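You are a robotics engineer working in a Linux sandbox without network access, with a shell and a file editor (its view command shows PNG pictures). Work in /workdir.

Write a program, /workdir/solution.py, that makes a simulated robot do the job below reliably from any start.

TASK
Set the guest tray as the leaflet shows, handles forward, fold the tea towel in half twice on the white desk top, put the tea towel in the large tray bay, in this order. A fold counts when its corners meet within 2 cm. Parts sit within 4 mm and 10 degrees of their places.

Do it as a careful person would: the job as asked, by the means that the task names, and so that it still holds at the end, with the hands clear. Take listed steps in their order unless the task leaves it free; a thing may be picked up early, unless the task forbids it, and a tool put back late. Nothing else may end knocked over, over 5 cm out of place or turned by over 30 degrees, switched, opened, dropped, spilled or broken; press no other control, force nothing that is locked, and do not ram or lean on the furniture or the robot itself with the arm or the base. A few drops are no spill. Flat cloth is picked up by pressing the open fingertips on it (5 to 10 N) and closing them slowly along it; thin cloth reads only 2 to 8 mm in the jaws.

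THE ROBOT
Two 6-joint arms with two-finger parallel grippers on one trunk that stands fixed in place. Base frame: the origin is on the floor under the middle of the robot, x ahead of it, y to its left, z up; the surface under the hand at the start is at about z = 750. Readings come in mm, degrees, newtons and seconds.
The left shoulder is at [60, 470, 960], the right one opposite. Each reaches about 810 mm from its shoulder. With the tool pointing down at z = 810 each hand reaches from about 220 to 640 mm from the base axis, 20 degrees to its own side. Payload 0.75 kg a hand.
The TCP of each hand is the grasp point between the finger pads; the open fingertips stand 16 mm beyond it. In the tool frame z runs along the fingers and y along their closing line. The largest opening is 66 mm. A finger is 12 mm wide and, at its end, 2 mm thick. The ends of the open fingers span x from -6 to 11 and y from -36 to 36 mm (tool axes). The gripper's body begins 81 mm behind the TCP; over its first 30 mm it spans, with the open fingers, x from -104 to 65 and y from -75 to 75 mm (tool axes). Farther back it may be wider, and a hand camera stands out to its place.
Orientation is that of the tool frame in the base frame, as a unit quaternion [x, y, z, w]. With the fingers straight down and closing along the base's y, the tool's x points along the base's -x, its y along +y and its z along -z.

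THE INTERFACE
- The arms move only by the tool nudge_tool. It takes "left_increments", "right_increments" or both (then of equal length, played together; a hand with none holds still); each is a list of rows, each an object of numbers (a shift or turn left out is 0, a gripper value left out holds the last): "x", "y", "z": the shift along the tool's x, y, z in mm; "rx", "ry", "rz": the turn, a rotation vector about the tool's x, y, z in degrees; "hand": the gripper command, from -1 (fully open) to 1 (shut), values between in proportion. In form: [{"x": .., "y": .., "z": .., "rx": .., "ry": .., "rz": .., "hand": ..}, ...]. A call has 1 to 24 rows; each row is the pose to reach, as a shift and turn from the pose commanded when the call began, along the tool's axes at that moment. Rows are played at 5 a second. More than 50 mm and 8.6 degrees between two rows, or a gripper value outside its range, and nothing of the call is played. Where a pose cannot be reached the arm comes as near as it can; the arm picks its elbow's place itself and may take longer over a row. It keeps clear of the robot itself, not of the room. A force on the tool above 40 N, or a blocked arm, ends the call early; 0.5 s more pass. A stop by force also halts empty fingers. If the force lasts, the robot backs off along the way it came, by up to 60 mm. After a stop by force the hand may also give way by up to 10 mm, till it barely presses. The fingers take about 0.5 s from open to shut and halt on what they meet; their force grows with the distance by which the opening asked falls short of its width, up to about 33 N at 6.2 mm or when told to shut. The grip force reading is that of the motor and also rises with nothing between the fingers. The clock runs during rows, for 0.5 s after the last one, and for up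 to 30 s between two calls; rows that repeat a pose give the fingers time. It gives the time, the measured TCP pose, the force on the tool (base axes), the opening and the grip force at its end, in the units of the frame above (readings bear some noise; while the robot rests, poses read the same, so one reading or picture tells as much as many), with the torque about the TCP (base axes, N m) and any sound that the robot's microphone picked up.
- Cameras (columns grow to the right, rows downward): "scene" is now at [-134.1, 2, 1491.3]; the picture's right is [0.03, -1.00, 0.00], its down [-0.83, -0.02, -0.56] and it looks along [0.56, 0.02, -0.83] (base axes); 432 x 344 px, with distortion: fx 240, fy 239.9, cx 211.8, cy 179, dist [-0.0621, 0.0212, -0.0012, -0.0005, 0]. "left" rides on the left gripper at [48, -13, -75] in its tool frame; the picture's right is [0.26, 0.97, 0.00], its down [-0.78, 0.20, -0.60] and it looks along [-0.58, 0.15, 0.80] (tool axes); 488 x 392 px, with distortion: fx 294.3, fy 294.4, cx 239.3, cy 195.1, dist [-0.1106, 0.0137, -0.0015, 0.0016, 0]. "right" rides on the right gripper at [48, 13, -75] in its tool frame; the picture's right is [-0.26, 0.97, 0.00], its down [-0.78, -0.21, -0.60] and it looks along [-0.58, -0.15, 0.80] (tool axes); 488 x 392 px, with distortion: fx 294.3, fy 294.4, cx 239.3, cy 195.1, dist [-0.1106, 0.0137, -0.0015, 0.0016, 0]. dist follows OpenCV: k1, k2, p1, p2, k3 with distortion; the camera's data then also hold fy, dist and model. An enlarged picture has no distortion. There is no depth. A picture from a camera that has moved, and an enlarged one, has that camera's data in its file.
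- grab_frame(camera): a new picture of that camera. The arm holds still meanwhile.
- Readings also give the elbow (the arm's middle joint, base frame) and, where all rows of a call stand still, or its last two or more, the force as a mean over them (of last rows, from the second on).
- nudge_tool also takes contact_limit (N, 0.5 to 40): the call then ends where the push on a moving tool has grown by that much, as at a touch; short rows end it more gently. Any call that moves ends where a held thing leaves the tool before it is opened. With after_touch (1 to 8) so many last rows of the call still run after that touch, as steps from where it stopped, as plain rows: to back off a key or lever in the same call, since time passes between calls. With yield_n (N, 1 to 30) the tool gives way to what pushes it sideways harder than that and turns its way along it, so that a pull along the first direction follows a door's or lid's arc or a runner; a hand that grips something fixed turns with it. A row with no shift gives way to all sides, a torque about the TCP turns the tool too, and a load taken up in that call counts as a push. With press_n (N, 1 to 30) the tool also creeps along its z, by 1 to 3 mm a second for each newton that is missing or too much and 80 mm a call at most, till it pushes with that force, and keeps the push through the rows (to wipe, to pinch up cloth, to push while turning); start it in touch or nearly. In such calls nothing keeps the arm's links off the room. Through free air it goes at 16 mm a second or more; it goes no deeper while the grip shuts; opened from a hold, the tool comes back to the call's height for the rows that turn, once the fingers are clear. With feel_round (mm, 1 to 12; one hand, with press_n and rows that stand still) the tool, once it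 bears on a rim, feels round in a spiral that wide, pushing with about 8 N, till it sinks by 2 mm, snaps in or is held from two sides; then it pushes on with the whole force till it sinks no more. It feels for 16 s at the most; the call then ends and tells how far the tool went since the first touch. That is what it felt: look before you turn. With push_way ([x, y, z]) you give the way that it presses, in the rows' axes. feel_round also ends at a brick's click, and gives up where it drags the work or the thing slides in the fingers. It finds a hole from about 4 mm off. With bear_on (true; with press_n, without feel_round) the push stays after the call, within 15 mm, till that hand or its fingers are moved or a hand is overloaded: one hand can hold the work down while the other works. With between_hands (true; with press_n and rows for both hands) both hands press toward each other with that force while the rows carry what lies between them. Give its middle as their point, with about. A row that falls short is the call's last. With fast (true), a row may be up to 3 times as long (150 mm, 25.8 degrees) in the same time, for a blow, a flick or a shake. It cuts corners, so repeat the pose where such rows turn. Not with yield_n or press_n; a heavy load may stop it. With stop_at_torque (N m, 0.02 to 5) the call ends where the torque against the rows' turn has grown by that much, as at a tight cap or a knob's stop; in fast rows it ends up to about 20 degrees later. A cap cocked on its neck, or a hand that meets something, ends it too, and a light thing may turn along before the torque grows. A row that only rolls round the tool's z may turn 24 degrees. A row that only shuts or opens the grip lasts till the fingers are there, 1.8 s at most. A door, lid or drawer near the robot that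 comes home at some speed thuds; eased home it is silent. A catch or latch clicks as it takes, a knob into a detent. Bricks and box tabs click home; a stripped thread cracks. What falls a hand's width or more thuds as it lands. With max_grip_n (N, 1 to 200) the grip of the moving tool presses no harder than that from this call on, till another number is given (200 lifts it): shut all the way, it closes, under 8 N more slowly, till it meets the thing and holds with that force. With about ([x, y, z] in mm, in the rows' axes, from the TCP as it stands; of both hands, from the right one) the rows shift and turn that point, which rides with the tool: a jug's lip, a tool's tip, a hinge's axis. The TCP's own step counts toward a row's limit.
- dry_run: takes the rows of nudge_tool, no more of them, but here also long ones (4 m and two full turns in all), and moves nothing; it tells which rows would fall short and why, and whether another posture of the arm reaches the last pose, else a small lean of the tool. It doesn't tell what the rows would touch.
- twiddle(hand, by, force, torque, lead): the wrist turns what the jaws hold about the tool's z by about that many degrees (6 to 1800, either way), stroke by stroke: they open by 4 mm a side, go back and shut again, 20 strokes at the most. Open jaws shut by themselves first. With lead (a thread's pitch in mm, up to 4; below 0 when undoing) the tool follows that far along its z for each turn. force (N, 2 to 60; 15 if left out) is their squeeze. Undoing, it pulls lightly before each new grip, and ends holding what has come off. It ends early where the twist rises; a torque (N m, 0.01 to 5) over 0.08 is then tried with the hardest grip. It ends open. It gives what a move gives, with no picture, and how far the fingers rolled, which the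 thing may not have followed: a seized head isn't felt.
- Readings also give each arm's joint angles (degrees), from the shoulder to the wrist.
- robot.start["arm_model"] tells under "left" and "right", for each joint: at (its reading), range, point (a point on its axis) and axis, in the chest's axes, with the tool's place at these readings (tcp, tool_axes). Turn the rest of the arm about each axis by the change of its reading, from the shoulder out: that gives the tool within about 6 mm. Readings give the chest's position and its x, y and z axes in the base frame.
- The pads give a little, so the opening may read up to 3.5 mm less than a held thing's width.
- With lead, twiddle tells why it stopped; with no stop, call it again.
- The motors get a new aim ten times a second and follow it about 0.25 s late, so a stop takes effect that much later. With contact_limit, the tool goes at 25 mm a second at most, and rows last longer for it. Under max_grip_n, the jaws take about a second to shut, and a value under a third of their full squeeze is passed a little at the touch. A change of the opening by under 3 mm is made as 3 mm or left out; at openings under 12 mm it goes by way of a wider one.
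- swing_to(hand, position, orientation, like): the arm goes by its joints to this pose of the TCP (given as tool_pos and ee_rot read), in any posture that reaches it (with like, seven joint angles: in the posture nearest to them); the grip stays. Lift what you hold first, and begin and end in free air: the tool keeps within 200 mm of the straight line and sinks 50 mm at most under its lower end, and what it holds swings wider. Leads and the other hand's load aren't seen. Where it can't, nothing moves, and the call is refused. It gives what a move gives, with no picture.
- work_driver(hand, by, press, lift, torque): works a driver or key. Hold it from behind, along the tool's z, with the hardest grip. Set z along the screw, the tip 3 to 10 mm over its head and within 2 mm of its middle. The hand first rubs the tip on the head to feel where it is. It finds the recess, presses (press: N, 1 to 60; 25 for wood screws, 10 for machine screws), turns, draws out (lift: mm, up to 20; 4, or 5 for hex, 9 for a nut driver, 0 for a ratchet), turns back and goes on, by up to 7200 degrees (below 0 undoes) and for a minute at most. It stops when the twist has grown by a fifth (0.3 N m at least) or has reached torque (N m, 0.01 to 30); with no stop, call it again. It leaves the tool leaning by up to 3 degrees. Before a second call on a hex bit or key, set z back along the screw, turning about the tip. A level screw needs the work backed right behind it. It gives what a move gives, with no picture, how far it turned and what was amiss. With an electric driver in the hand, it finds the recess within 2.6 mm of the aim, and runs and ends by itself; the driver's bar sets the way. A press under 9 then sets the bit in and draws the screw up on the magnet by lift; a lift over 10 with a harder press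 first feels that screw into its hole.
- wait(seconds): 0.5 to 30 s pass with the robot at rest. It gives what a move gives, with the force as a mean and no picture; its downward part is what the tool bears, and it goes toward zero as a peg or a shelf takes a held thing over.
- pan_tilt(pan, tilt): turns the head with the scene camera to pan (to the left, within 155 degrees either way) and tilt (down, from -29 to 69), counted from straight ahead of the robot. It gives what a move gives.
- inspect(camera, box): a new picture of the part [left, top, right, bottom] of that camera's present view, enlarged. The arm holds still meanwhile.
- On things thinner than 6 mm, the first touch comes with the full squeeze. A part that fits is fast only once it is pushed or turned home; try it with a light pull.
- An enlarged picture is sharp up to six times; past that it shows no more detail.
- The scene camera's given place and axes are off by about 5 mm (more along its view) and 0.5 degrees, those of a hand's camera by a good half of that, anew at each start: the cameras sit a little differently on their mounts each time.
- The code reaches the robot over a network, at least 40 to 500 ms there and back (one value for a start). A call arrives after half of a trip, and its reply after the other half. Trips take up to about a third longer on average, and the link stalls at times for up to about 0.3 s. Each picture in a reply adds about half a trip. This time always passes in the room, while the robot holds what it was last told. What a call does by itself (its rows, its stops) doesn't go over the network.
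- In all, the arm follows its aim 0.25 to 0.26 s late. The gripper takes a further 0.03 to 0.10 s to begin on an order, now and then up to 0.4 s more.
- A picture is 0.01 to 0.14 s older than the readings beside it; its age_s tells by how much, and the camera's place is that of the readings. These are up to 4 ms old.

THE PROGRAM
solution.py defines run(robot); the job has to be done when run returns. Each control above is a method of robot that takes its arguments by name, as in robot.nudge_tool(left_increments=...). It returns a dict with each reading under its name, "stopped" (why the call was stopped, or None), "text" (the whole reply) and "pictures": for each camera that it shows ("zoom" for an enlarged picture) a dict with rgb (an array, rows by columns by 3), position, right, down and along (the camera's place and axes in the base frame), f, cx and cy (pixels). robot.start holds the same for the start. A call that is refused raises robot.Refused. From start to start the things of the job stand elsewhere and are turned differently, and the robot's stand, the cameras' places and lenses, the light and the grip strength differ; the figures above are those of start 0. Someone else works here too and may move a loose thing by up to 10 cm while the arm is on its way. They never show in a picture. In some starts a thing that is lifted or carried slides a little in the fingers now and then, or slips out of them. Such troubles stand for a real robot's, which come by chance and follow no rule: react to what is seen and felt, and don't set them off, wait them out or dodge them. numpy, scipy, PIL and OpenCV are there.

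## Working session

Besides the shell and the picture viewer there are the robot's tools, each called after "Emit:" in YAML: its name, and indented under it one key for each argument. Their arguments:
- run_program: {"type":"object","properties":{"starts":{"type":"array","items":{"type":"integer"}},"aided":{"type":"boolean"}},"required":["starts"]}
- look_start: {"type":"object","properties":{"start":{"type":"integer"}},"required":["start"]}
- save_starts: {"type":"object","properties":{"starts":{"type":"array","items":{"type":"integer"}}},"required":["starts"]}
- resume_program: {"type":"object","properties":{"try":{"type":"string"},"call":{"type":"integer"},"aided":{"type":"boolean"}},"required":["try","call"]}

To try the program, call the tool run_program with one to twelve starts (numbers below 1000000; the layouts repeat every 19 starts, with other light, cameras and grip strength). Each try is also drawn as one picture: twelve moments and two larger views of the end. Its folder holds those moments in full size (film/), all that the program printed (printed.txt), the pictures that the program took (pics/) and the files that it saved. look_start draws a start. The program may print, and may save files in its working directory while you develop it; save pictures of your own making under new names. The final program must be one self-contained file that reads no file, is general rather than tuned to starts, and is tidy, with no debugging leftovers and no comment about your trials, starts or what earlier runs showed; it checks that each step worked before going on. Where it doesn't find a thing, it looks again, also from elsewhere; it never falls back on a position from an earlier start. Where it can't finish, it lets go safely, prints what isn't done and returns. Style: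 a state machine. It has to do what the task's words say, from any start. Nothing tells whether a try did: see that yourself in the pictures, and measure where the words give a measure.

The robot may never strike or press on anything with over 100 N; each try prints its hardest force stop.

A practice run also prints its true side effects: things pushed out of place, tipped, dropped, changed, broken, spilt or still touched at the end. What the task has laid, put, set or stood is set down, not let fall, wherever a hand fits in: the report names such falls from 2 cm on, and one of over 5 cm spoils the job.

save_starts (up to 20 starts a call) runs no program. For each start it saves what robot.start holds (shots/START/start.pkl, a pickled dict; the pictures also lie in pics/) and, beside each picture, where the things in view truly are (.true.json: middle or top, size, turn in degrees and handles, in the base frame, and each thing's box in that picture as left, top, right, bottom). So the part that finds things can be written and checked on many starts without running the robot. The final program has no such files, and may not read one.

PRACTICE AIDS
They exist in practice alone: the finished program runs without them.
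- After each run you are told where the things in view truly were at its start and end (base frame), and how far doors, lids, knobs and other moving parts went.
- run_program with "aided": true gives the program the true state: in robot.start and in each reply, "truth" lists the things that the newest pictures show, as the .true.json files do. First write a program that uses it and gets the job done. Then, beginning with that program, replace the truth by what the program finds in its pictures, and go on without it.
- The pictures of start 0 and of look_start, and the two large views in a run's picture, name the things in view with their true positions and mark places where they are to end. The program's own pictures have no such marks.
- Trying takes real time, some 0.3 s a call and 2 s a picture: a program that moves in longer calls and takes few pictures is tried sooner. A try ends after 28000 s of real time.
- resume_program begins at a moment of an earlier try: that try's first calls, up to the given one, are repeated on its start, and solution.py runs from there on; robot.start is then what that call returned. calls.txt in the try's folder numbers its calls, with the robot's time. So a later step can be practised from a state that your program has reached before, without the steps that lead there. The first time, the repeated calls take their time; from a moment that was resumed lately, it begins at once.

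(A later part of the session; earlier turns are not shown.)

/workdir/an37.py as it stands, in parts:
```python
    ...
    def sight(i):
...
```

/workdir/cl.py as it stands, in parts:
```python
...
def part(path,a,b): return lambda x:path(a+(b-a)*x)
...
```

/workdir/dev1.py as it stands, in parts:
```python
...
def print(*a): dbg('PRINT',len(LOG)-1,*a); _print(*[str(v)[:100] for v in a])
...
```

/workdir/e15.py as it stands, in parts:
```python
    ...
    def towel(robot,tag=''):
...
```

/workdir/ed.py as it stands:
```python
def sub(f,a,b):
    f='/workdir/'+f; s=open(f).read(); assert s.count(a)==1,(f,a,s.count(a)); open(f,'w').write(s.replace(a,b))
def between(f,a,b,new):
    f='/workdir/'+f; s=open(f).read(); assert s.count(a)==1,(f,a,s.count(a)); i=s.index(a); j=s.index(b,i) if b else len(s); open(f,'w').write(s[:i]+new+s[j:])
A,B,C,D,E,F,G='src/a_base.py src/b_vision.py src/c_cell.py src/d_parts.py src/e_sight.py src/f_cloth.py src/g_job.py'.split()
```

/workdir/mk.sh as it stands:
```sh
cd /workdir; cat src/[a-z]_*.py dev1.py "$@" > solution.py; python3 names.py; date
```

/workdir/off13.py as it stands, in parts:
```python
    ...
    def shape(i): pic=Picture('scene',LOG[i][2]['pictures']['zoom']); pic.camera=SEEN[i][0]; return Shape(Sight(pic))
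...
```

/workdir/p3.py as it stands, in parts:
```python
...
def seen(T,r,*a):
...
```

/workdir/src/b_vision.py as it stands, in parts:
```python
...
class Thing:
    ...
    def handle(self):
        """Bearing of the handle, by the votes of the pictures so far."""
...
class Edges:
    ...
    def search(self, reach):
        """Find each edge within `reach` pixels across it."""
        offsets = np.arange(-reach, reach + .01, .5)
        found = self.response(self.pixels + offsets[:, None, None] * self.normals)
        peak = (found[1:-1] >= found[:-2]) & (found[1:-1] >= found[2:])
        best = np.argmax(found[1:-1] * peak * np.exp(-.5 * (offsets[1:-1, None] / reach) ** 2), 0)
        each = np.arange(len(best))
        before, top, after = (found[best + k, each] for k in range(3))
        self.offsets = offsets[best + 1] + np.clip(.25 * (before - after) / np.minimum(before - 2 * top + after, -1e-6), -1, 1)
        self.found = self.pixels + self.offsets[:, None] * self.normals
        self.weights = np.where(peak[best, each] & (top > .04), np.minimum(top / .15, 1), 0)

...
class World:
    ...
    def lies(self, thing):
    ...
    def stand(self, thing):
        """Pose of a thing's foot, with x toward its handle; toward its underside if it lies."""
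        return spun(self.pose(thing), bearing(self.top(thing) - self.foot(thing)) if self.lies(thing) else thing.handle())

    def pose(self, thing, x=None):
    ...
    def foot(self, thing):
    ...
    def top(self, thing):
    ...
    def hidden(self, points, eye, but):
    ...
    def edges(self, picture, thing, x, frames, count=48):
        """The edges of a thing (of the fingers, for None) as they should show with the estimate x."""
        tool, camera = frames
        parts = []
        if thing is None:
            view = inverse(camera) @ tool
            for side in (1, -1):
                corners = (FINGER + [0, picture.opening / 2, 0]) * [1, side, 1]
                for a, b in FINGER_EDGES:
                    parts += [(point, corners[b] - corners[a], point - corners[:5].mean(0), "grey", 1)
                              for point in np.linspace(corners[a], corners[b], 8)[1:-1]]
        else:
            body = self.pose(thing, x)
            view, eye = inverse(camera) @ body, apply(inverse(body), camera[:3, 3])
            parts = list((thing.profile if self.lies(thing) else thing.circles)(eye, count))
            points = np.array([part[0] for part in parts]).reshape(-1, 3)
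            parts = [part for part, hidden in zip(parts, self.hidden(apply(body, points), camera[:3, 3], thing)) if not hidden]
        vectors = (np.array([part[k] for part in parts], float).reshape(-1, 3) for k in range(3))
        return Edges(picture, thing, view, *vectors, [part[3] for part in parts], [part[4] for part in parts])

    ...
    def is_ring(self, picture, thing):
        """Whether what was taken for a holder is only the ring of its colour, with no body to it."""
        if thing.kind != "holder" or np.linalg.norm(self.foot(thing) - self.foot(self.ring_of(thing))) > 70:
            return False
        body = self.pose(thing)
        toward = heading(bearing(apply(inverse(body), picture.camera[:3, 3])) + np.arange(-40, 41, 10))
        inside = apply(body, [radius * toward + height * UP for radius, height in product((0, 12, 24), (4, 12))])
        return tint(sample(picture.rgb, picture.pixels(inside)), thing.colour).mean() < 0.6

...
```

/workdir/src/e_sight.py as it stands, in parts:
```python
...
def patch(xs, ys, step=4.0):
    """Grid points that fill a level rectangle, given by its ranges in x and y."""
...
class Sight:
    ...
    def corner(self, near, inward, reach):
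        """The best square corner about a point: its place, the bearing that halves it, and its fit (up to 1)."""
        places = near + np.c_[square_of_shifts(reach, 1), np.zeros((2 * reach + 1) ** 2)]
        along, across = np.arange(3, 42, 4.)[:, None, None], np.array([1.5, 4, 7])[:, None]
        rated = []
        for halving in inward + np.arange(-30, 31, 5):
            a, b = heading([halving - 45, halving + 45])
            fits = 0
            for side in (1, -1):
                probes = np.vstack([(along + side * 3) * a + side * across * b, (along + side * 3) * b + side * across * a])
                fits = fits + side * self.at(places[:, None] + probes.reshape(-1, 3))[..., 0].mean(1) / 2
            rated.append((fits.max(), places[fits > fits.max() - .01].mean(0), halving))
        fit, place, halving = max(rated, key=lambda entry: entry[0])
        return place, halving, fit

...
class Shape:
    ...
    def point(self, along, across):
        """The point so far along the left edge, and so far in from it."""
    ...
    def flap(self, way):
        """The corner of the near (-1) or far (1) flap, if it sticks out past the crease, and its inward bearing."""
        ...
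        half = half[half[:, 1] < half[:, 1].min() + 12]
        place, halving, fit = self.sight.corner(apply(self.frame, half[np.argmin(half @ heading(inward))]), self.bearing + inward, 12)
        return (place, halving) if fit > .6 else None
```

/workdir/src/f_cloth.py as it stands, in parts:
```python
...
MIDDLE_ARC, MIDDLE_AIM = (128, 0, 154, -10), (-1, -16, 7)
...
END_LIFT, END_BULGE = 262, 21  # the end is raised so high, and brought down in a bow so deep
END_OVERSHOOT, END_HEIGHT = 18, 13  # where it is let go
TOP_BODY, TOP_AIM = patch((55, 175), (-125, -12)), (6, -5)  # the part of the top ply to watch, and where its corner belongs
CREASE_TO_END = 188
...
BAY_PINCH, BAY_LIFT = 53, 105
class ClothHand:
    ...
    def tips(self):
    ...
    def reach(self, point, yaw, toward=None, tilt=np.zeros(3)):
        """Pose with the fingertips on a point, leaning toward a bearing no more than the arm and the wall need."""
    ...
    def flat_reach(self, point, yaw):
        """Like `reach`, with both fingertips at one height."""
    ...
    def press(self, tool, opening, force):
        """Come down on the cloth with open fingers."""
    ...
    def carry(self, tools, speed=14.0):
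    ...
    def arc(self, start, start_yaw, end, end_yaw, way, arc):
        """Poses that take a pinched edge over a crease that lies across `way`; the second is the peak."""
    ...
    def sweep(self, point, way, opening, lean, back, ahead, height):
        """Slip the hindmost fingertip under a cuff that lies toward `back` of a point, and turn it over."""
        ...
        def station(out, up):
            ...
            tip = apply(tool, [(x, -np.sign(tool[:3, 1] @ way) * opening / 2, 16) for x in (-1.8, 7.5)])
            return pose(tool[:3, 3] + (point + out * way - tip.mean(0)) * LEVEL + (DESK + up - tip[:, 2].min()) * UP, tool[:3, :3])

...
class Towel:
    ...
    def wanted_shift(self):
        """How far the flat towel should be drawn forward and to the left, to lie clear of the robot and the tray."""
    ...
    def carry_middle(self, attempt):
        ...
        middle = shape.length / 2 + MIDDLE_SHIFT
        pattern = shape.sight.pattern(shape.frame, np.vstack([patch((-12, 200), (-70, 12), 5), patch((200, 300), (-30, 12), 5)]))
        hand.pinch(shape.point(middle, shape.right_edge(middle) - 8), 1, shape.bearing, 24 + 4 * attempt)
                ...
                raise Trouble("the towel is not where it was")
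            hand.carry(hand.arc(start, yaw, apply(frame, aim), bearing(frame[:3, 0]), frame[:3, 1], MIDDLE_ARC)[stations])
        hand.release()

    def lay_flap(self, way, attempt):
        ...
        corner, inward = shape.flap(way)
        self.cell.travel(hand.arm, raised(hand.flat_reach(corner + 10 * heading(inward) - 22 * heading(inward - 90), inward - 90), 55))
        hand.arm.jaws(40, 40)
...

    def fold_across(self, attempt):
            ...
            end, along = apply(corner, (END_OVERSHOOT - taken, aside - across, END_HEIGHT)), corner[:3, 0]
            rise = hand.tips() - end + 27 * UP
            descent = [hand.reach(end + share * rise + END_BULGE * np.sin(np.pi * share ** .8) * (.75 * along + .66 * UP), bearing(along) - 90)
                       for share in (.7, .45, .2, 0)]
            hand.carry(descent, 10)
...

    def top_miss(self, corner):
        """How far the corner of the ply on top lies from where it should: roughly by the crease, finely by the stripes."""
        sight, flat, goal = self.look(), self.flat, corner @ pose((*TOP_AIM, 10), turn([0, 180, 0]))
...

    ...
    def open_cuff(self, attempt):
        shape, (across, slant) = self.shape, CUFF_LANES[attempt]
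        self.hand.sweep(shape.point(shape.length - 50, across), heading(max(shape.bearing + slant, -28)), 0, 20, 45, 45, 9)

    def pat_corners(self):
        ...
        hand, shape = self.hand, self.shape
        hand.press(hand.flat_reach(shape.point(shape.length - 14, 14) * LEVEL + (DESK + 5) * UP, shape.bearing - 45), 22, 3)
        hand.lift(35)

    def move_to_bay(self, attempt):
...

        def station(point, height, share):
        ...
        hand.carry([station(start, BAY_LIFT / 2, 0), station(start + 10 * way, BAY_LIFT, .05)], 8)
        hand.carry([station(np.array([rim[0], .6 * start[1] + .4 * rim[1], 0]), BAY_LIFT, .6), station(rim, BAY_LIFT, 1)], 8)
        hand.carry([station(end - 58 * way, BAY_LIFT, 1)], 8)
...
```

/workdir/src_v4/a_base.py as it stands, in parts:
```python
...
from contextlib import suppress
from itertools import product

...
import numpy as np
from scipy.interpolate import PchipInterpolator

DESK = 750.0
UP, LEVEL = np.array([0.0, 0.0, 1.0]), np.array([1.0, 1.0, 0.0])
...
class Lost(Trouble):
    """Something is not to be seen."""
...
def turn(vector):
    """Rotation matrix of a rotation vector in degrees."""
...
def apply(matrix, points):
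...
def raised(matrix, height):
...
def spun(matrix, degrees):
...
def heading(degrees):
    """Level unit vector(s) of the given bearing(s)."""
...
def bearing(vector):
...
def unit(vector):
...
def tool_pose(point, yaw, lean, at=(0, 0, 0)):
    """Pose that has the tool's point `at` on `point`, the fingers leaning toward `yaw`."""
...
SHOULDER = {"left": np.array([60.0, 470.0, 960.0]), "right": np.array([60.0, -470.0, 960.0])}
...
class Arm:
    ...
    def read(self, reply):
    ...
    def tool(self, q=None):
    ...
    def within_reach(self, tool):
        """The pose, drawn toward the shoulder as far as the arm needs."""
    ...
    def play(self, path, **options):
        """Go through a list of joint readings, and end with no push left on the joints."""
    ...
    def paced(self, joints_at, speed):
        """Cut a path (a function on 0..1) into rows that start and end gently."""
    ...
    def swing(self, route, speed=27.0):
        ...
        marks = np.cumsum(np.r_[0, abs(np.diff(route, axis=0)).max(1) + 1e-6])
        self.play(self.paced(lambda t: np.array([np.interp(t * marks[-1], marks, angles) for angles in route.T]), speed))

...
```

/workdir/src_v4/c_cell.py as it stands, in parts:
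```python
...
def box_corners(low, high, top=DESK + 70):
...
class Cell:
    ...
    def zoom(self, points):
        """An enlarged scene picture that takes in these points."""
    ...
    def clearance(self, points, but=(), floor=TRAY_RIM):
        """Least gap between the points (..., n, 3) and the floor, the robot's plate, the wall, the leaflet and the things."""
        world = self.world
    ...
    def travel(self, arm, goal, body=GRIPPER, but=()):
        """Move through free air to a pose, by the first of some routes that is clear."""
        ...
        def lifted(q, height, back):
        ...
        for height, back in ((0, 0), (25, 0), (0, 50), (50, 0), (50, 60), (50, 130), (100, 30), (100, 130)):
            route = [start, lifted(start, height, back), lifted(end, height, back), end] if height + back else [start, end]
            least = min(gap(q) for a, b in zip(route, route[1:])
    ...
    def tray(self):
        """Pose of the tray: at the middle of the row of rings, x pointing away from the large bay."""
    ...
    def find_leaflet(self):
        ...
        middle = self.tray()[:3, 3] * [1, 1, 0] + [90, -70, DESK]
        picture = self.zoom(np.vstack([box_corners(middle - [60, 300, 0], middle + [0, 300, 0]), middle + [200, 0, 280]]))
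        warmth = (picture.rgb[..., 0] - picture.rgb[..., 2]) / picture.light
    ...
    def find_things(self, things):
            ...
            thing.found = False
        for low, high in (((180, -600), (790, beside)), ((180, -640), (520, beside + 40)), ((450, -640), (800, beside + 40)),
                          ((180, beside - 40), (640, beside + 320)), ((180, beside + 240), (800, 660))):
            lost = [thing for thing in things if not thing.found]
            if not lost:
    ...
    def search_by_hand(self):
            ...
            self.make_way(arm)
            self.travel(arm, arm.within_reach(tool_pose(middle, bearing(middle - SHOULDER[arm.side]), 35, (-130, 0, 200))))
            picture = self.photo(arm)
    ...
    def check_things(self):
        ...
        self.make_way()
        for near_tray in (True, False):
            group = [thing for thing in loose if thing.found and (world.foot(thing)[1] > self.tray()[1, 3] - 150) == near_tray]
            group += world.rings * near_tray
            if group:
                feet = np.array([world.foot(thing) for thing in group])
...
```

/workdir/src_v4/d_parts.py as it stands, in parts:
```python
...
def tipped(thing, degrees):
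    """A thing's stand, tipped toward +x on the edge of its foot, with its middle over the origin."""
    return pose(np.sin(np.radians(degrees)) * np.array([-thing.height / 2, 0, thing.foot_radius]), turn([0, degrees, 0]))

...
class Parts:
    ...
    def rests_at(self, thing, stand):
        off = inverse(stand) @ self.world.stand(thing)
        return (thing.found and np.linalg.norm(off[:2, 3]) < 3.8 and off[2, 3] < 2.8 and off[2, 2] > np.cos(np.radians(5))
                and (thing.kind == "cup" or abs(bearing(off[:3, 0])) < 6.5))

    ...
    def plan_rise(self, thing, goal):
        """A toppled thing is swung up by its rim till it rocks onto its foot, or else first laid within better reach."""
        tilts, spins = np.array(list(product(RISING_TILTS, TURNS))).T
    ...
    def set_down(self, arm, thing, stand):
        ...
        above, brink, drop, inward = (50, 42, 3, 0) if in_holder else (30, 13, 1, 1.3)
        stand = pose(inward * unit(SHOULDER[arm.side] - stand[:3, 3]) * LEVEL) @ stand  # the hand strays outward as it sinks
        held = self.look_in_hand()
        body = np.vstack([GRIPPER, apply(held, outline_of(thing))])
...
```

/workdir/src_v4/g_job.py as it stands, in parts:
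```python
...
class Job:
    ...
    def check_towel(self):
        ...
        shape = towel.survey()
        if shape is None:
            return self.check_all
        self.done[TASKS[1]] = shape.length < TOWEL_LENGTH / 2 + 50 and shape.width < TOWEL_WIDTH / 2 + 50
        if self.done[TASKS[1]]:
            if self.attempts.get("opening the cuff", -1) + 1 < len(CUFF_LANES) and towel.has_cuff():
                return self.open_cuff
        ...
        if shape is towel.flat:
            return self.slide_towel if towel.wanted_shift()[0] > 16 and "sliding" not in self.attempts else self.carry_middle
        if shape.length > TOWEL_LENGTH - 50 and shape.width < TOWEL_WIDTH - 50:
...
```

```bash
cd /workdir && python3 - <<'EOF'
exec(open('ed.py').read())
sub(A,'''        self.play(self.paced(lambda t: np.array([np.interp(t * marks[-1], marks, angles) for angles in route.T]), speed))''','''        self.play(self.paced(interp1d(marks / marks[-1], route.T, fill_value="extrapolate"), speed))''')
sub(A,'import PchipInterpolator','import PchipInterpolator, interp1d')
sub(B,'''        self.offsets = offsets[best + 1] + np.clip(.25 * (before - after) / np.minimum(before - 2 * top + after, -1e-6), -1, 1)''','''        bend = np.minimum(before - 2 * top + after, -1e-6)
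        self.offsets = offsets[best + 1] + np.clip(.25 * (before - after) / bend, -1, 1)''')
sub(B,'''        return spun(self.pose(thing), bearing(self.top(thing) - self.foot(thing)) if self.lies(thing) else thing.handle())''','''        body = self.pose(thing)
        return spun(body, bearing(body[:3, 2]) if self.lies(thing) else thing.handle())''')
sub(B,'''            points = np.array([part[0] for part in parts]).reshape(-1, 3)
            parts = [part for part, hidden in zip(parts, self.hidden(apply(body, points), camera[:3, 3], thing)) if not hidden]''','''            points = apply(body, np.reshape([part[0] for part in parts], (-1, 3)))
            parts = list(compress(parts, ~self.hidden(points, camera[:3, 3], thing)))''')
sub(A,'from itertools import product','from itertools import compress, product')
sub(C,'''"""Least gap between the points (..., n, 3) and the floor, the robot's plate, the wall, the leaflet and the things."""''','''"""Least gap from the points (..., n, 3) to the floor, the robot's plate, the wall, the leaflet and things."""''')
sub(C,'''            route = [start, lifted(start, height, back), lifted(end, height, back), end] if height + back else [start, end]''','''            route = [start, *(lifted(q, height, back) for q in (start, end) if height + back), end]''')
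sub(C,'''        picture = self.zoom(np.vstack([box_corners(middle - [60, 300, 0], middle + [0, 300, 0]), middle + [200, 0, 280]]))''','''        foot = box_corners(middle - [60, 300, 0], middle + [0, 300, 0])
        picture = self.zoom(np.vstack([foot, middle + [200, 0, 280]]))''')
sub(C,'''        for low, high in (((180, -600), (790, beside)), ((180, -640), (520, beside + 40)), ((450, -640), (800, beside + 40)),
                          ((180, beside - 40), (640, beside + 320)), ((180, beside + 240), (800, 660))):''','''        for low, high in (((180, -600), (790, beside)), ((180, -640), (520, beside + 40)),
                          ((450, -640), (800, beside + 40)), ((180, beside - 40), (640, beside + 320)),
                          ((180, beside + 240), (800, 660))):''')
sub(C,'''            self.travel(arm, arm.within_reach(tool_pose(middle, bearing(middle - SHOULDER[arm.side]), 35, (-130, 0, 200))))''','''            view = tool_pose(middle, bearing(middle - SHOULDER[arm.side]), 35, (-130, 0, 200))
            self.travel(arm, arm.within_reach(view))''')
sub(C,'''        for near_tray in (True, False):
            group = [thing for thing in loose if thing.found and (world.foot(thing)[1] > self.tray()[1, 3] - 150) == near_tray]
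''','''        for near_tray in (True, False):
            side = self.tray()[1, 3] - 150
            group = [thing for thing in loose if thing.found and (world.foot(thing)[1] > side) == near_tray]
''')
sub(D,'''    return pose(np.sin(np.radians(degrees)) * np.array([-thing.height / 2, 0, thing.foot_radius]), turn([0, degrees, 0]))''','''    rotation = turn([0, degrees, 0])
    return pose(rotation[0, 2] * np.array([-thing.height / 2, 0, thing.foot_radius]), rotation)''')
sub(D,'''        return (thing.found and np.linalg.norm(off[:2, 3]) < 3.8 and off[2, 3] < 2.8 and off[2, 2] > np.cos(np.radians(5))
                and (thing.kind''','''        return (thing.found and np.linalg.norm(off[:2, 3]) < 3.8 and off[2, 3] < 2.8
                and off[2, 2] > np.cos(np.radians(5)) and (thing.kind''')
sub(D,'''"""A toppled thing is swung up by its rim till it rocks onto its foot, or else first laid within better reach."""''','''"""Swing a toppled thing up by its rim till it rocks onto its foot, or else lay it within better reach."""''')
sub(D,'''        stand = pose(inward * unit(SHOULDER[arm.side] - stand[:3, 3]) * LEVEL) @ stand  # the hand strays outward as it sinks
''','''        # A soft arm strays outward as it sinks.
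        stand = pose(inward * unit(SHOULDER[arm.side] - stand[:3, 3]) * LEVEL) @ stand
''')
sub(E,'''                probes = np.vstack([(along + side * 3) * a + side * across * b, (along + side * 3) * b + side * across * a])''','''                probes = np.vstack([(along + side * 3) * u + side * across * v for u, v in ((a, b), (b, a))])''')
sub(E,'''        place, halving, fit = self.sight.corner(apply(self.frame, half[np.argmin(half @ heading(inward))]), self.bearing + inward, 12)''','''        tip = apply(self.frame, half[np.argmin(half @ heading(inward))])
        place, halving, fit = self.sight.corner(tip, self.bearing + inward, 12)''')
sub(F,'''TOP_BODY, TOP_AIM = patch((55, 175), (-125, -12)), (6, -5)  # the part of the top ply to watch, and where its corner belongs''','''TOP_BODY = patch((55, 175), (-125, -12))  # the part of the top ply that is watched
TOP_AIM = (6, -5)  # where its corner belongs, from the corner below''')
sub(F,'''            return pose(tool[:3, 3] + (point + out * way - tip.mean(0)) * LEVEL + (DESK + up - tip[:, 2].min()) * UP, tool[:3, :3])''','''            return pose((point + out * way - tip.mean(0)) * LEVEL + (DESK + up - tip[:, 2].min()) * UP) @ tool''')
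sub(F,'''        pattern = shape.sight.pattern(shape.frame, np.vstack([patch((-12, 200), (-70, 12), 5), patch((200, 300), (-30, 12), 5)]))''','''        left_edge = np.vstack([patch((-12, 200), (-70, 12), 5), patch((200, 300), (-30, 12), 5)])
        pattern = shape.sight.pattern(shape.frame, left_edge)''')
sub(F,'''            hand.carry(hand.arc(start, yaw, apply(frame, aim), bearing(frame[:3, 0]), frame[:3, 1], MIDDLE_ARC)[stations])''','''            arc = hand.arc(start, yaw, apply(frame, aim), bearing(frame[:3, 0]), frame[:3, 1], MIDDLE_ARC)
            hand.carry(arc[stations])''')
sub(F,'''        self.cell.travel(hand.arm, raised(hand.flat_reach(corner + 10 * heading(inward) - 22 * heading(inward - 90), inward - 90), 55))''','''        view = hand.flat_reach(corner + 10 * heading(inward) - 22 * heading(inward - 90), inward - 90)
        self.cell.travel(hand.arm, raised(view, 55))''')
sub(F,'''            rise = hand.tips() - end + 27 * UP
            descent = [hand.reach(end + share * rise + END_BULGE * np.sin(np.pi * share ** .8) * (.75 * along + .66 * UP), bearing(along) - 90)
''','''            rise, bow = hand.tips() - end + 27 * UP, END_BULGE * (.75 * along + .66 * UP)
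            descent = [hand.reach(end + share * rise + np.sin(np.pi * share ** .8) * bow, bearing(along) - 90)
''')
sub(F,'''"""How far the corner of the ply on top lies from where it should: roughly by the crease, finely by the stripes."""''','''"""How far the top ply's corner lies from where it should: roughly by the crease, finely by the stripes."""''')
sub(F,'''        self.hand.sweep(shape.point(shape.length - 50, across), heading(max(shape.bearing + slant, -28)), 0, 20, 45, 45, 9)''','''        way = heading(max(shape.bearing + slant, -28))
        self.hand.sweep(shape.point(shape.length - 50, across), way, 0, 20, 45, 45, 9)''')
sub(F,'''        hand.press(hand.flat_reach(shape.point(shape.length - 14, 14) * LEVEL + (DESK + 5) * UP, shape.bearing - 45), 22, 3)''','''        hand.press(hand.flat_reach(shape.point(shape.length - 14, 14) + 2 * UP, shape.bearing - 45), 22, 3)''')
sub(F,'''        hand.carry([station(np.array([rim[0], .6 * start[1] + .4 * rim[1], 0]), BAY_LIFT, .6), station(rim, BAY_LIFT, 1)], 8)''','''        hand.carry([station(rim + .6 * (start - rim) * [0, 1, 0], BAY_LIFT, .6), station(rim, BAY_LIFT, 1)], 8)''')
sub(G,'''            return self.slide_towel if towel.wanted_shift()[0] > 16 and "sliding" not in self.attempts else self.carry_middle''','''            too_near = towel.wanted_shift()[0] > 16 and "sliding" not in self.attempts
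            return self.slide_towel if too_near else self.carry_middle''')
# interp1d is legacy in scipy: keep numpy
sub(A,'''        self.play(self.paced(interp1d(marks / marks[-1], route.T, fill_value="extrapolate"), speed))''','''        marks /= marks[-1]
        self.play(self.paced(lambda t: np.array([np.interp(t, marks, angles) for angles in route.T]), speed))''')
sub(A,'import PchipInterpolator, interp1d','import PchipInterpolator')
EOF
awk 'length>120{print FILENAME":"FNR}' src/*.py; sh mk.sh p3.py; OMP_NUM_THREADS=1 python3 smoke3.py runs/022_start207 576 2>&1 | tail -15
```

```text
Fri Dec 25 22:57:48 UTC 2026
carry_middle
lay_near_flap
lay_near_flap
fold_across
pat_corners
ok 83 226.09999999999638
```

```bash
cd /workdir && python3 - <<'EOF'
exec(open('ed.py').read())
sub(G,'''        if shape is None:
            return self.check_all
''','''        if shape is None:
            return self.check_all
        if towel.flat is None:
            raise Lost("the towel is not to be seen lying open")
''')
EOF
cat offplan.py | head -30; ls shots | head -30; cat > an55.py <<'EOF'
# moves by "someone": from truth in the logs
import glob,pickle,numpy as np
np.set_printoptions(linewidth=200,suppress=True,precision=0)
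for d in sorted(glob.glob('runs/02[5-9]*/log.pkl')+glob.glob('runs/04[3-7]*/log.pkl')):
    LOG=pickle.load(open(d,'rb')); T0=[t for t in LOG[0][2].get('truth',[]) if 'cup' in t['name'] and 'board' not in t['name']]
    if not T0: continue
    P0=[(t['name'],np.array(t['centre'])) for t in T0]; seen=[]
    for n,k,r in LOG[1:]:
        if n!='inspect': continue
        T=[t for t in r.get('truth') or [] if 'cup' in t['name'] and 'board' not in t['name']]
        for t in T:
            c=np.array(t['centre'])
            if c[1]<-140 and c[2]<790 and not any(nm==t['name'] and np.linalg.norm((c-p)[:2])<15 for nm,p in P0+seen):
                seen.append((t['name'],c)); print(d[5:-8],t['name'],c,t['tilt'],'nearest',round(min([np.linalg.norm((c-o['centre'])[:2]) for o in T if o is not t]+[999])))
EOF
python3 an55.py
```

```text
import sys,pickle,time,glob
exec(''.join(open(f).read() for f in sorted(glob.glob('src/[a-d]_*.py'))))
import json
np.set_printoptions(linewidth=200, suppress=True, precision=0)
class R: pass
for n in range(19):
    r=R(); r.start=pickle.load(open(f'shots/{n}/start.pkl','rb')); T=json.load(open(f'shots/{n}/pics/000_scene.true.json')); T=T if isinstance(T,list) else T['things']
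    C=Cell(r); W=C.world; P=Parts(C); cups=iter(W.cups)
    for t in T:
        if t['name']=='guest tray':
            tr=pose(np.r_[t['centre'][:2],755],turn([0,0,t['yaw']+90]))
            for k,g in enumerate(W.rings): W.put(g,apply(tr,(116,104.1-69.4*k,0)),1,1)
        if t['name']=='tray leaflet': C.leaflet=pose((t['centre'][0]-92,t['centre'][1],750),turn([0,0,t['yaw']+90]))
        if 'holder' in t['name'] or 'white cup' in t['name']:
            th=next(cups) if 'white' in t['name'] else W.holders[COLOURS.index(t['name'].split()[0])]
            c=np.array(t['centre'],float); c[2]=t['foot_top_z'][0]
            if th.kind=='holder': c-=10.5*heading(t['yaw']-90)
            W.expect(th,spun(pose(c),t['yaw']-90),1,1,0)
    out=[]; t0=time.time()
    for k in range(8):
        h=W.holders[k%4]
        if k<4: th,goal=h,P.place_in_ring(h)
        else:
            goal=pose(W.foot(h)+CUP_SEAT*UP); th=min([c for c in W.cups if c.found and c not in [P.cup_in(x) for x in W.holders]],key=lambda c:np.linalg.norm(W.foot(c)-goal[:3,3]))
        s=''
        if not th.found: out.append('-'); continue
        for hop in range(3):
            try: cost,arm,grip,stand=P.plan(th,goal)
            except Trouble as e: s+='FAIL'; W.expect(th,goal,1,1,0); break
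            s+=('%.0f:'%cost if hop==0 else '')+arm.side[0]+'%.0f'%np.degrees(-np.arcsin(grip[2,0])); W.expect(th,stand,1,1,0)
0
1
10
11
12
13
14
15
16
17
18
2
3
4
5
6
7
8
9
026_start3 green cup holder [ 521. -218.  776.] 0 nearest 84
026_start4 green cup holder [ 519. -218.  776.] 0 nearest 83
026_start7 yellow cup holder [ 326. -231.  776.] 0 nearest 73
028_start24 blue cup holder [ 535. -454.  770.] 0 nearest 144
028_start29 blue cup holder [ 279. -211.  776.] 0 nearest 131
028_start32 red cup holder [ 459. -224.  776.] 0 nearest 76
043_start572 small white cup [ 535. -471.  780.] 0 nearest 253
043_start575 small white cup [ 334. -294.  786.] 0 nearest 137
044_start12 small white cup [ 325. -280.  786.] 0 nearest 127
044_start588 small white cup [ 493. -213.  786.] 0 nearest 144
044_start7 yellow cup holder [ 285. -258.  776.] 0 nearest 120
047_start597 green cup holder [ 451. -322.  776.] 0 nearest 128
```

```bash
cd /workdir && cat src/[a-z]_*.py > solution.py && wc solution.py && python3 -m py_compile solution.py && ls src && sed -n 1,420p solution.py
```

```text
 1862 11498 94863 solution.py
a_base.py
b_vision.py
c_cell.py
d_parts.py
e_sight.py
f_cloth.py
g_job.py
"""Set the guest tray, fold the tea towel twice on the desk, and lay it in the large tray bay.

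`Job` is the state machine. It works through `Parts` (holders and cups) and `Towel`, which share a `Cell`:
the two arms and a `World`, a filter that learns the places of things and the errors of arms and cameras
from pictures. Lengths are in mm, angles in degrees, poses are 4 x 4 matrices in the base frame.
"""
from contextlib import suppress
from itertools import compress, product

import cv2
import numpy as np
from scipy.interpolate import PchipInterpolator

DESK = 750.0
UP, LEVEL = np.array([0.0, 0.0, 1.0]), np.array([1.0, 1.0, 0.0])
SIDES = ("left", "right")


class Trouble(Exception):
    """A step did not work out as planned."""


class Slip(Trouble):
    """Something has left the fingers."""


class Lost(Trouble):
    """Something is not to be seen."""


class GiveUp(Trouble):
    """The job cannot be finished."""


# ---------------------------------------------------------------- geometry

def turn(vector):
    """Rotation matrix of a rotation vector in degrees."""
    return cv2.Rodrigues(np.radians(np.asarray(vector, float)))[0]


def turn_vector(rotation):
    """Rotation vector, in degrees, of a rotation matrix."""
    skew = np.array([rotation[2, 1] - rotation[1, 2], rotation[0, 2] - rotation[2, 0],
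                     rotation[1, 0] - rotation[0, 1]]) / 2
    sine, cosine = np.linalg.norm(skew), (np.trace(rotation[:3, :3]) - 1) / 2
    if cosine < -0.9:
        return np.degrees(cv2.Rodrigues(np.ascontiguousarray(rotation[:3, :3]))[0].ravel())
    return np.degrees(skew * np.arctan2(sine, cosine) / max(sine, 1e-12))


def pose(position=(0, 0, 0), rotation=np.eye(3)):
    matrix = np.eye(4)
    matrix[:3, :3], matrix[:3, 3] = rotation, position
    return matrix


def small_pose(six):
    return pose(six[:3], turn(six[3:6]))


def inverse(matrix):
    return pose(-matrix[:3, 3] @ matrix[:3, :3], matrix[:3, :3].T)


def apply(matrix, points):
    return np.asarray(points, float) @ matrix[:3, :3].T + matrix[:3, 3]


def raised(matrix, height):
    return pose(matrix[:3, 3] + height * UP, matrix[:3, :3])


def spun(matrix, degrees):
    return matrix @ pose(rotation=turn([0, 0, degrees]))


def heading(degrees):
    """Level unit vector(s) of the given bearing(s)."""
    angle = np.radians(degrees)
    return np.stack([np.cos(angle), np.sin(angle), 0 * angle], -1)


def bearing(vector):
    return np.degrees(np.arctan2(vector[1], vector[0]))


def spin_between(first, second):
    """How far the second pose is turned about the z of the first."""
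    return bearing(second[:3, 0] @ first[:3, :3])


def wrap(degrees):
    return (degrees + 180) % 360 - 180


def unit(vector):
    return vector / (np.linalg.norm(vector, axis=-1, keepdims=True) + 1e-12)


def tool_pose(point, yaw, lean, at=(0, 0, 0)):
    """Pose that has the tool's point `at` on `point`, the fingers leaning toward `yaw`."""
    rotation = turn([0, 0, yaw]) @ turn([0, 180 - lean, 0])
    return pose(point - rotation @ np.asarray(at, float), rotation)


# -------------------------------------------------------------------- arms

SHOULDER = {"left": np.array([60.0, 470.0, 960.0]), "right": np.array([60.0, -470.0, 960.0])}
UPPER_ARM, FOREARM, HAND = np.array([59.55, 0.0, 300.0]), 300.0, 199.5
WRIST_TO_TOOL = turn([0, 90, 0])
JOINT_LOW = np.array([-120, -95, 16, -120, 14, -168])
JOINT_HIGH = np.array([120, 66, 170, 120, 120, 168])
LINK_WEIGHT = np.array([[0, 0, 0], [.8, .7, .9], [0, .7, .9], [0, 0, .9], [0, 0, .9], [0, 0, .9]]) * 9.81e-3


def chain(side, q):
    """Tool pose of the ideal arm and the torques that its weight puts on the joints."""
    frames = [turn([0, 0, q[0]])]
    for vector in ([0, q[1], 0], [0, q[2] - 90, 0], [q[3], 0, 0], [0, q[4], 0], [q[5], 0, 0]):
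        frames.append(frames[-1] @ turn(vector))
    shoulder = SHOULDER[side]
    elbow = shoulder + frames[1] @ UPPER_ARM
    wrist = elbow + frames[2][:, 0] * FOREARM
    axes = np.array([frame[:, k] for frame, k in zip(frames, (2, 1, 1, 0, 1, 0))])
    pivots = np.array([shoulder, shoulder, elbow, wrist, wrist, wrist])
    masses = np.array([.3 * shoulder + .7 * elbow, (elbow + wrist) / 2, wrist + 100 * axes[5]])
    lever = LINK_WEIGHT @ masses - LINK_WEIGHT.sum(1)[:, None] * pivots
    torque = lever[:, 0] * axes[:, 1] - lever[:, 1] * axes[:, 0]
    return pose(wrist + HAND * axes[5], frames[5] @ WRIST_TO_TOOL), torque


def joints_for(side, tool):
    """Joint angles of the ideal arm for a tool pose, or None beyond its reach."""
    wrist = tool[:3, 3] - HAND * tool[:3, 2] - SHOULDER[side]
    span, upper = np.linalg.norm(wrist), np.linalg.norm(UPPER_ARM)
    if not 30 < span < upper + FOREARM:
        return None
    at_shoulder = np.degrees(np.arccos((upper ** 2 + span ** 2 - FOREARM ** 2) / (2 * upper * span)))
    at_elbow = np.degrees(np.arccos((upper ** 2 + FOREARM ** 2 - span ** 2) / (2 * upper * FOREARM)))
    slant = np.degrees(np.arccos(wrist[2] / span)) - at_shoulder
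    q1 = slant - np.degrees(np.arctan2(UPPER_ARM[0], UPPER_ARM[2]))
    pitch = slant + 90 - at_elbow
    m = (turn([0, 0, bearing(wrist)]) @ turn([0, pitch, 0])).T @ tool[:3, :3] @ WRIST_TO_TOOL.T
    wrist_angles = np.arctan2(m[1, 0], -m[2, 0]), np.arccos(np.clip(m[0, 0], -1, 1)), np.arctan2(m[0, 1], m[0, 2])
    return np.r_[bearing(wrist), q1, pitch - q1 + 90, np.degrees(wrist_angles)]


def true_pose(side, q, errors):
    """Where the tool really is, given the arm's errors: joint zeros, flex, and seat of the base."""
    bent = q + errors[:6] + np.r_[0, errors[6:10], 0] * chain(side, q)[1]
    return base_error(side, errors) @ chain(side, bent)[0]


def base_error(side, errors):
    return pose(SHOULDER[side]) @ small_pose(errors[10:16]) @ pose(-SHOULDER[side])


def sag_and_slack(torque):
    """How far each soft joint sags under load, and how far friction holds it back."""
    sag = np.array([0, .1, 0, 0, .08, 0]) + np.array([0, .15, .125, 0, .5, 0]) * torque
    slack = np.array([.3, .12, 0, .12, .12, .35]) + np.array([0, .08, .13, 0, 0, 0]) * abs(torque)
    return sag, slack


class Arm:
    """Moves one arm to true poses, making up for its errors, sag and friction."""

    def __init__(self, robot, side, errors):
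        self.robot, self.side, self.errors = robot, side, errors
        self.read(robot.start)
        self.aimed = self.q

    def read(self, reply):
        x, y, z, w = unit(np.array(reply[self.side + "_ee_rot"], float))
        angle = np.degrees(2 * np.arctan2(np.linalg.norm([x, y, z]), w))
        self.q = joints_for(self.side, pose(reply[self.side + "_tool_pos"], turn(unit(np.array([x, y, z])) * angle)))
        self.opening = reply[self.side + "_opening"]
        self.force = np.array(reply[self.side + "_wrist_force"])

    def tool(self, q=None):
        return true_pose(self.side, self.q if q is None else q, self.errors())

    def solve(self, tool, rough=False):
        """Joint readings at which the tool really has this pose, or None."""
        errors = self.errors()
        q = joints_for(self.side, inverse(base_error(self.side, errors)) @ tool)
        if q is None:
            return None
        q = q - errors[:6]
        if not rough:
            q = q - np.r_[0, errors[6:10], 0] * chain(self.side, q)[1]
        q[5] = wrap(q[5])
        return q

    def margin(self, tool):
        """Degrees that the tightest joint has to spare at this pose."""
        q = self.solve(tool, rough=True)
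        return -90.0 if q is None else min((q - JOINT_LOW).min(), (JOINT_HIGH - q).min())

    def ease(self, tool):
        """Like `margin`, but wary of a stretched elbow, where the arm is hard to steer."""
        q = self.solve(tool, rough=True)
        return -90.0 if q is None else min((q - JOINT_LOW).min() + 6, (JOINT_HIGH - q).min() + 6, q[2] - 22)

    def within_reach(self, tool):
        """The pose, drawn toward the shoulder as far as the arm needs."""
        tool = tool.copy()
        for _ in range(40):
            if self.ease(tool) < 6:
                tool[:3, 3] += 4 * unit((SHOULDER[self.side] - tool[:3, 3]) * LEVEL)
        return tool

    def command(self, q, way=0):
        """The pose to ask for so that the joints get to q, turning this way against their friction."""
        sag, slack = sag_and_slack(chain(self.side, q)[1])
        return chain(self.side, q - sag + slack * way)[0]

    def send(self, rows, **options):
        reply = self.robot.nudge_tool(**{self.side + "_increments": rows}, **options)
        self.read(reply)
        if reply["stopped"]:
            kind = Slip if "left the tool" in reply["stopped"] else Trouble
            raise kind(f"the {self.side} arm was stopped: {reply['stopped']}")

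    def play(self, path, **options):
        """Go through a list of joint readings, and end with no push left on the joints."""
        for part in np.array_split(np.array(path), -(-len(path) // 20)):
            origin = inverse(self.command(self.q + np.clip((self.aimed - self.q) / 2, -.3, .3)))
            last, way, commands = self.q, np.zeros(6), []
            for q in part:
                turning = abs(q - last) > 0.05
                way, last = np.where(turning, np.sign(q - last), way), np.where(turning, q, last)
                commands.append(self.command(q, way))
            rows, self.aimed = [np.zeros(6)], part[-1]
            for command in commands + 2 * commands[-1:] + [self.command(self.aimed)]:
                row = np.r_[(origin @ command)[:3, 3], turn_vector(origin @ command)]
                length = np.linalg.norm((row - rows[-1]).reshape(2, 3), axis=1) / [48, 8.4]
                rows += list(np.linspace(rows[-1], row, int(length.max()) + 2)[1:])
            for first in range(1, len(rows), 24):
                steps = [inverse(small_pose(rows[first - 1])) @ small_pose(row) for row in rows[first:first + 24]]
                self.send([dict(zip(("x", "y", "z", "rx", "ry", "rz"), np.r_[step[:3, 3], turn_vector(step)].tolist()))
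                           for step in steps], **options)
            if abs(self.q - self.aimed).max() > 12:
                raise Trouble(f"the {self.side} hand fell short of its aim")

    def paced(self, joints_at, speed):
        """Cut a path (a function on 0..1) into rows that start and end gently."""
        marks = np.linspace(0, 1, 61)
        tools = [chain(self.side, joints_at(mark))[0] for mark in marks]
        steps = [inverse(a) @ b for a, b in zip(tools, tools[1:])]
        effort = np.cumsum([0] + [max(np.linalg.norm(step[:3, 3]) / speed,
                                      np.linalg.norm(turn_vector(step)) / 6.0, 1e-6) for step in steps])
        shares = np.cumsum(np.r_[.5, np.ones(int(effort[-1])), .5]) if effort[-1] > .5 else np.ones(1)
        return [joints_at(mark) for mark in np.interp(shares / shares[-1] * effort[-1], effort, marks)]

    def swing(self, route, speed=27.0):
        """Go by way of these joint readings, all joints turning evenly between them."""
        route = np.array(route)
        marks = np.cumsum(np.r_[0, abs(np.diff(route, axis=0)).max(1) + 1e-6])
        marks /= marks[-1]
        self.play(self.paced(lambda t: np.array([np.interp(t, marks, angles) for angles in route.T]), speed))

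    def follow(self, tool_at, speed=20.0, **options):
        """Lead the tool from where it is along a path of true poses (a function on 0..1)."""
        def joints_at(t):
            q = self.solve(tool_at(t))
            if q is None:
                raise Trouble(f"the path is beyond the reach of the {self.side} arm")
            return q
        lag = self.q - joints_at(0)
        self.play(self.paced(lambda t: joints_at(t) + (1 - t) ** 2 * lag, speed), **options)

    def line(self, goal, speed=20.0):
        start = self.tool()
        swivel = turn_vector(start[:3, :3].T @ goal[:3, :3])
        self.follow(lambda t: pose(start[:3, 3] + t * (goal - start)[:3, 3], start[:3, :3] @ turn(t * swivel)), speed)

    def settle(self, point, at=(0, 0, 0), within=1.0, tries=3, **options):
        """Bring the tool's point `at` onto a nearby `point`, by the shoulder and the wrist alone."""
        fine = np.eye(6)[[1, 3, 4]]
        for _ in range(tries):
            start = end = self.q
            if np.linalg.norm((point - apply(self.tool(), at)) * [1, 1, .4]) < within:
                break
            for _ in range(2):
                here = apply(self.tool(end), at)
                slopes = np.array([apply(self.tool(end + .1 * step), at) - here for step in fine]) / .1
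                end = end + np.linalg.solve(slopes.T, point - here) @ fine
            end = np.where(abs(end - start) > .12, end, start)
            self.play(self.paced(lambda t: start + t * (end - start), 7), **options)
        return point - apply(self.tool(), at)

    def jaws(self, *openings, drift=0.0, **options):
        """Set the jaws to these openings (mm), a row each; the tool drifts along its y by a share of the change."""
        self.send([{"hand": float(np.clip(1 - opening / 33, -1, 1)), "y": float(drift * (self.opening - opening))}
                   for opening in openings], **options)
        if drift:
            self.aimed = self.q


# ---------------------------------------------------------------- pictures

class Picture:
    """An image with its lens; `camera` is the best known pose of the camera that took it."""

    def __init__(self, name, data, arm=None):
        self.name = name
        self.rgb = cv2.GaussianBlur(data["rgb"].astype(np.float32), (0, 0), 0.7)
        self.light = cv2.GaussianBlur(self.rgb.mean(2), (0, 0), 4) + 15
        self.clear = np.ones(self.light.shape, np.float32)
        u, _, v = np.linalg.svd(np.array([data["right"], data["down"], data["along"]], float).T)
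        self.given = self.camera = pose(data["position"], u @ v)
        self.focal = np.array([data["f"], data.get("fy", data["f"])])
        self.centre = np.array([data["cx"], data["cy"]])
        self.distortion = np.array(data.get("dist", np.zeros(5)), float)
        if arm:
            self.q, self.opening = arm.q, arm.opening
            self.given = inverse(chain(name, arm.q)[0]) @ self.given

    def project(self, points):
        """Pixels of points that are given in the camera's frame."""
        depth = np.maximum(points[..., 2], 1.0)
        x, y = points[..., 0] / depth, points[..., 1] / depth
        r = np.minimum(x * x + y * y, 2.5)
        k1, k2, p1, p2, k3 = self.distortion
        gain = 1 + r * (k1 + r * (k2 + r * k3))
        bent = x * gain + 2 * p1 * x * y + p2 * (r + 2 * x * x), y * gain + p1 * (r + 2 * y * y) + 2 * p2 * x * y
        return np.stack(bent, -1) * self.focal + self.centre

    def pixels(self, points):
        return self.project(apply(inverse(self.camera), points))

    def shows(self, pixels):
        return sample(self.clear, pixels) > 0.99

    def plan(self, z, low, high, step):
        """The picture laid on the level z: grid points, their colours, and which of them it shows."""
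        x, y = np.meshgrid(*(np.arange(a, b, step) for a, b in zip(low[:2], high[:2])), indexing="ij")
        points = np.stack([x, y, np.full_like(x, z, float)], -1)
        pixels = self.pixels(points)
        return points, sample(self.rgb, pixels), self.shows(pixels)


def sample(image, pixels):
    flat = pixels.reshape(-1, 2).astype(np.float32)
    padded = np.vstack([flat, np.zeros((1024 - len(flat) % 1024, 2), np.float32)]).reshape(-1, 1024, 2)
    values = cv2.remap(image, padded, None, cv2.INTER_LINEAR, borderMode=cv2.BORDER_CONSTANT)
    return values.reshape(-1, *image.shape[2:])[:len(flat)].reshape(pixels.shape[:-1] + image.shape[2:])


def tint(rgb, colour):
    """How strongly pixels have one of the four colours: about 0 for none, 1 for fully."""
    r, g, b = np.moveaxis(rgb, -1, 0)
    excess = {"red": r - np.maximum(g, b) - abs(g - b), "yellow": np.minimum(r, g) - b - abs(r - g),
              "green": g - np.maximum(r, b), "blue": b - np.maximum(r, g)}[colour]
    return np.clip(excess / (r + g + b + 20) / 0.16 - 0.25, 0, 1)


# ------------------------------------------------------------------ things

COLOURS = ("red", "yellow", "green", "blue")
HUES = {"red": (1, -.5, -.5), "yellow": (.5, .5, -1), "green": (-.6, 1, -.4), "blue": (-.7, -.3, 1),
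        "white": (0, .4, .6), "grey": (1 / 3, 1 / 3, 1 / 3), "band": (-.7, .4, -.4), "ridge": (0, 0, 0)}
SIZES = {"ring": (8.4, 31.1, 31.1), "holder": (40.0, 24.0, 29.7), "cup": (60.0, 21.4, 29.0)}  # height, radii
CUP_SEAT = 4.0
TOPPLED = 83.0  # tilt of a holder or cup that lies on its side
STANCES = ((0, 0), (10, 0.1), (TOPPLED, 0.36))  # tilts to look for, and how much better they must fit
# Circles that show as edges: radius, height, how the wall must face the camera, contrast, its sign.
CIRCLES = {
    "ring": [(31.1, 8.4, (-1, -.03), "own", -1), (31.1, 0, (.05, 1), "own", -1),
             (26.6, 0, (-1, -.05), "own", 1), (26.6, 6.6, (.05, .7), "own", 1)],
    "holder": [(29.7, 40, (-2, -.02), "own", -1), (29.7, 40, (.15, 2), "grey", -1),
               (26.4, 40, (-2, 2), "grey", 1), (24.0, 0, (.02, 2), "own", -1)],
    "cup": [(28.8, 60, (-2, 2), "ridge", 1),
            (24.8, 26.6, (.2, 2), "band", 1), (23.8, 19.2, (.2, 2), "band", -1)],
}
HANDLE = np.array([(34, 35.5), (38, 35.5), (42, 35), (46, 32.5), (47.7, 28), (47.2, 23), (45, 19), (41, 17)])
# A finger's corners in the tool frame, y counted from its inner face; and pairs of them that bound it in view.
FINGER = np.array([(7.18, 0, 16), (-1.77, -.06, 15.86), (-14.23, 3.32, -20), (7.88, 2.46, 16.19),
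                   (14.44, 14.99, -15), (-28, 7, -60), (22, 33, -60), (22, 0, -60)], float)
FINGER_EDGES = ((0, 1), (1, 2), (3, 4))


class Thing:
    """A ring, holder or cup; `slots` are its foot's place and its tilt in the filter."""

    def __init__(self, kind, colour, slots):
        self.kind, self.colour, self.slots = kind, colour, slots
        self.height, self.foot_radius, self.top_radius = SIZES[kind]
        self.found = False
        self.squash = np.zeros(3)  # how far, and along which line, a grip presses the rim oval
        self.handle_votes = np.zeros(180)

    def __str__(self):
        return f"{self.colour} {self.kind}"

    def handle(self):
        """Bearing of the handle, by the votes of the pictures so far."""
        votes = np.convolve(np.tile(self.handle_votes, 3), np.ones(3), "same")[180:360]
        near = np.argmax(votes) + np.arange(-6, 7)
        weights = np.maximum(votes[near % 180] - votes.max() / 3, 0) + 1e-9
        return wrap(2 * near @ weights / weights.sum())

    def circles(self, eye, count):
        """Its round edges as they show from a point of its own frame: point, tangent, outside, contrast, sign."""
        outward = heading((np.arange(count) + .5) * 360 / count)
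        walls = outward - UP * (self.top_radius - self.foot_radius) / self.height * .8
        dent = np.outer(outward @ unit(self.squash), self.squash) / self.top_radius
        for radius, height, (least, most), contrast, sign in CIRCLES[self.kind]:
            points = radius * (outward - dent) + height * UP
            facing = (unit(eye - points) * walls).sum(1)
            seen = (least < facing) & (facing < most)
            yield from ((point, (-out[1], out[0], 0), out, contrast, sign * np.sign(eye[2] - height))
                        for point, out in zip(points[seen], outward[seen]))

    def profile(self, eye, count):
        """Like `circles`, for any side: its whole outline, and a cup's band."""
        outward = heading(np.arange(count) * 360 / count)
        feet, rims = self.foot_radius * outward, self.top_radius * outward + self.height * UP
```

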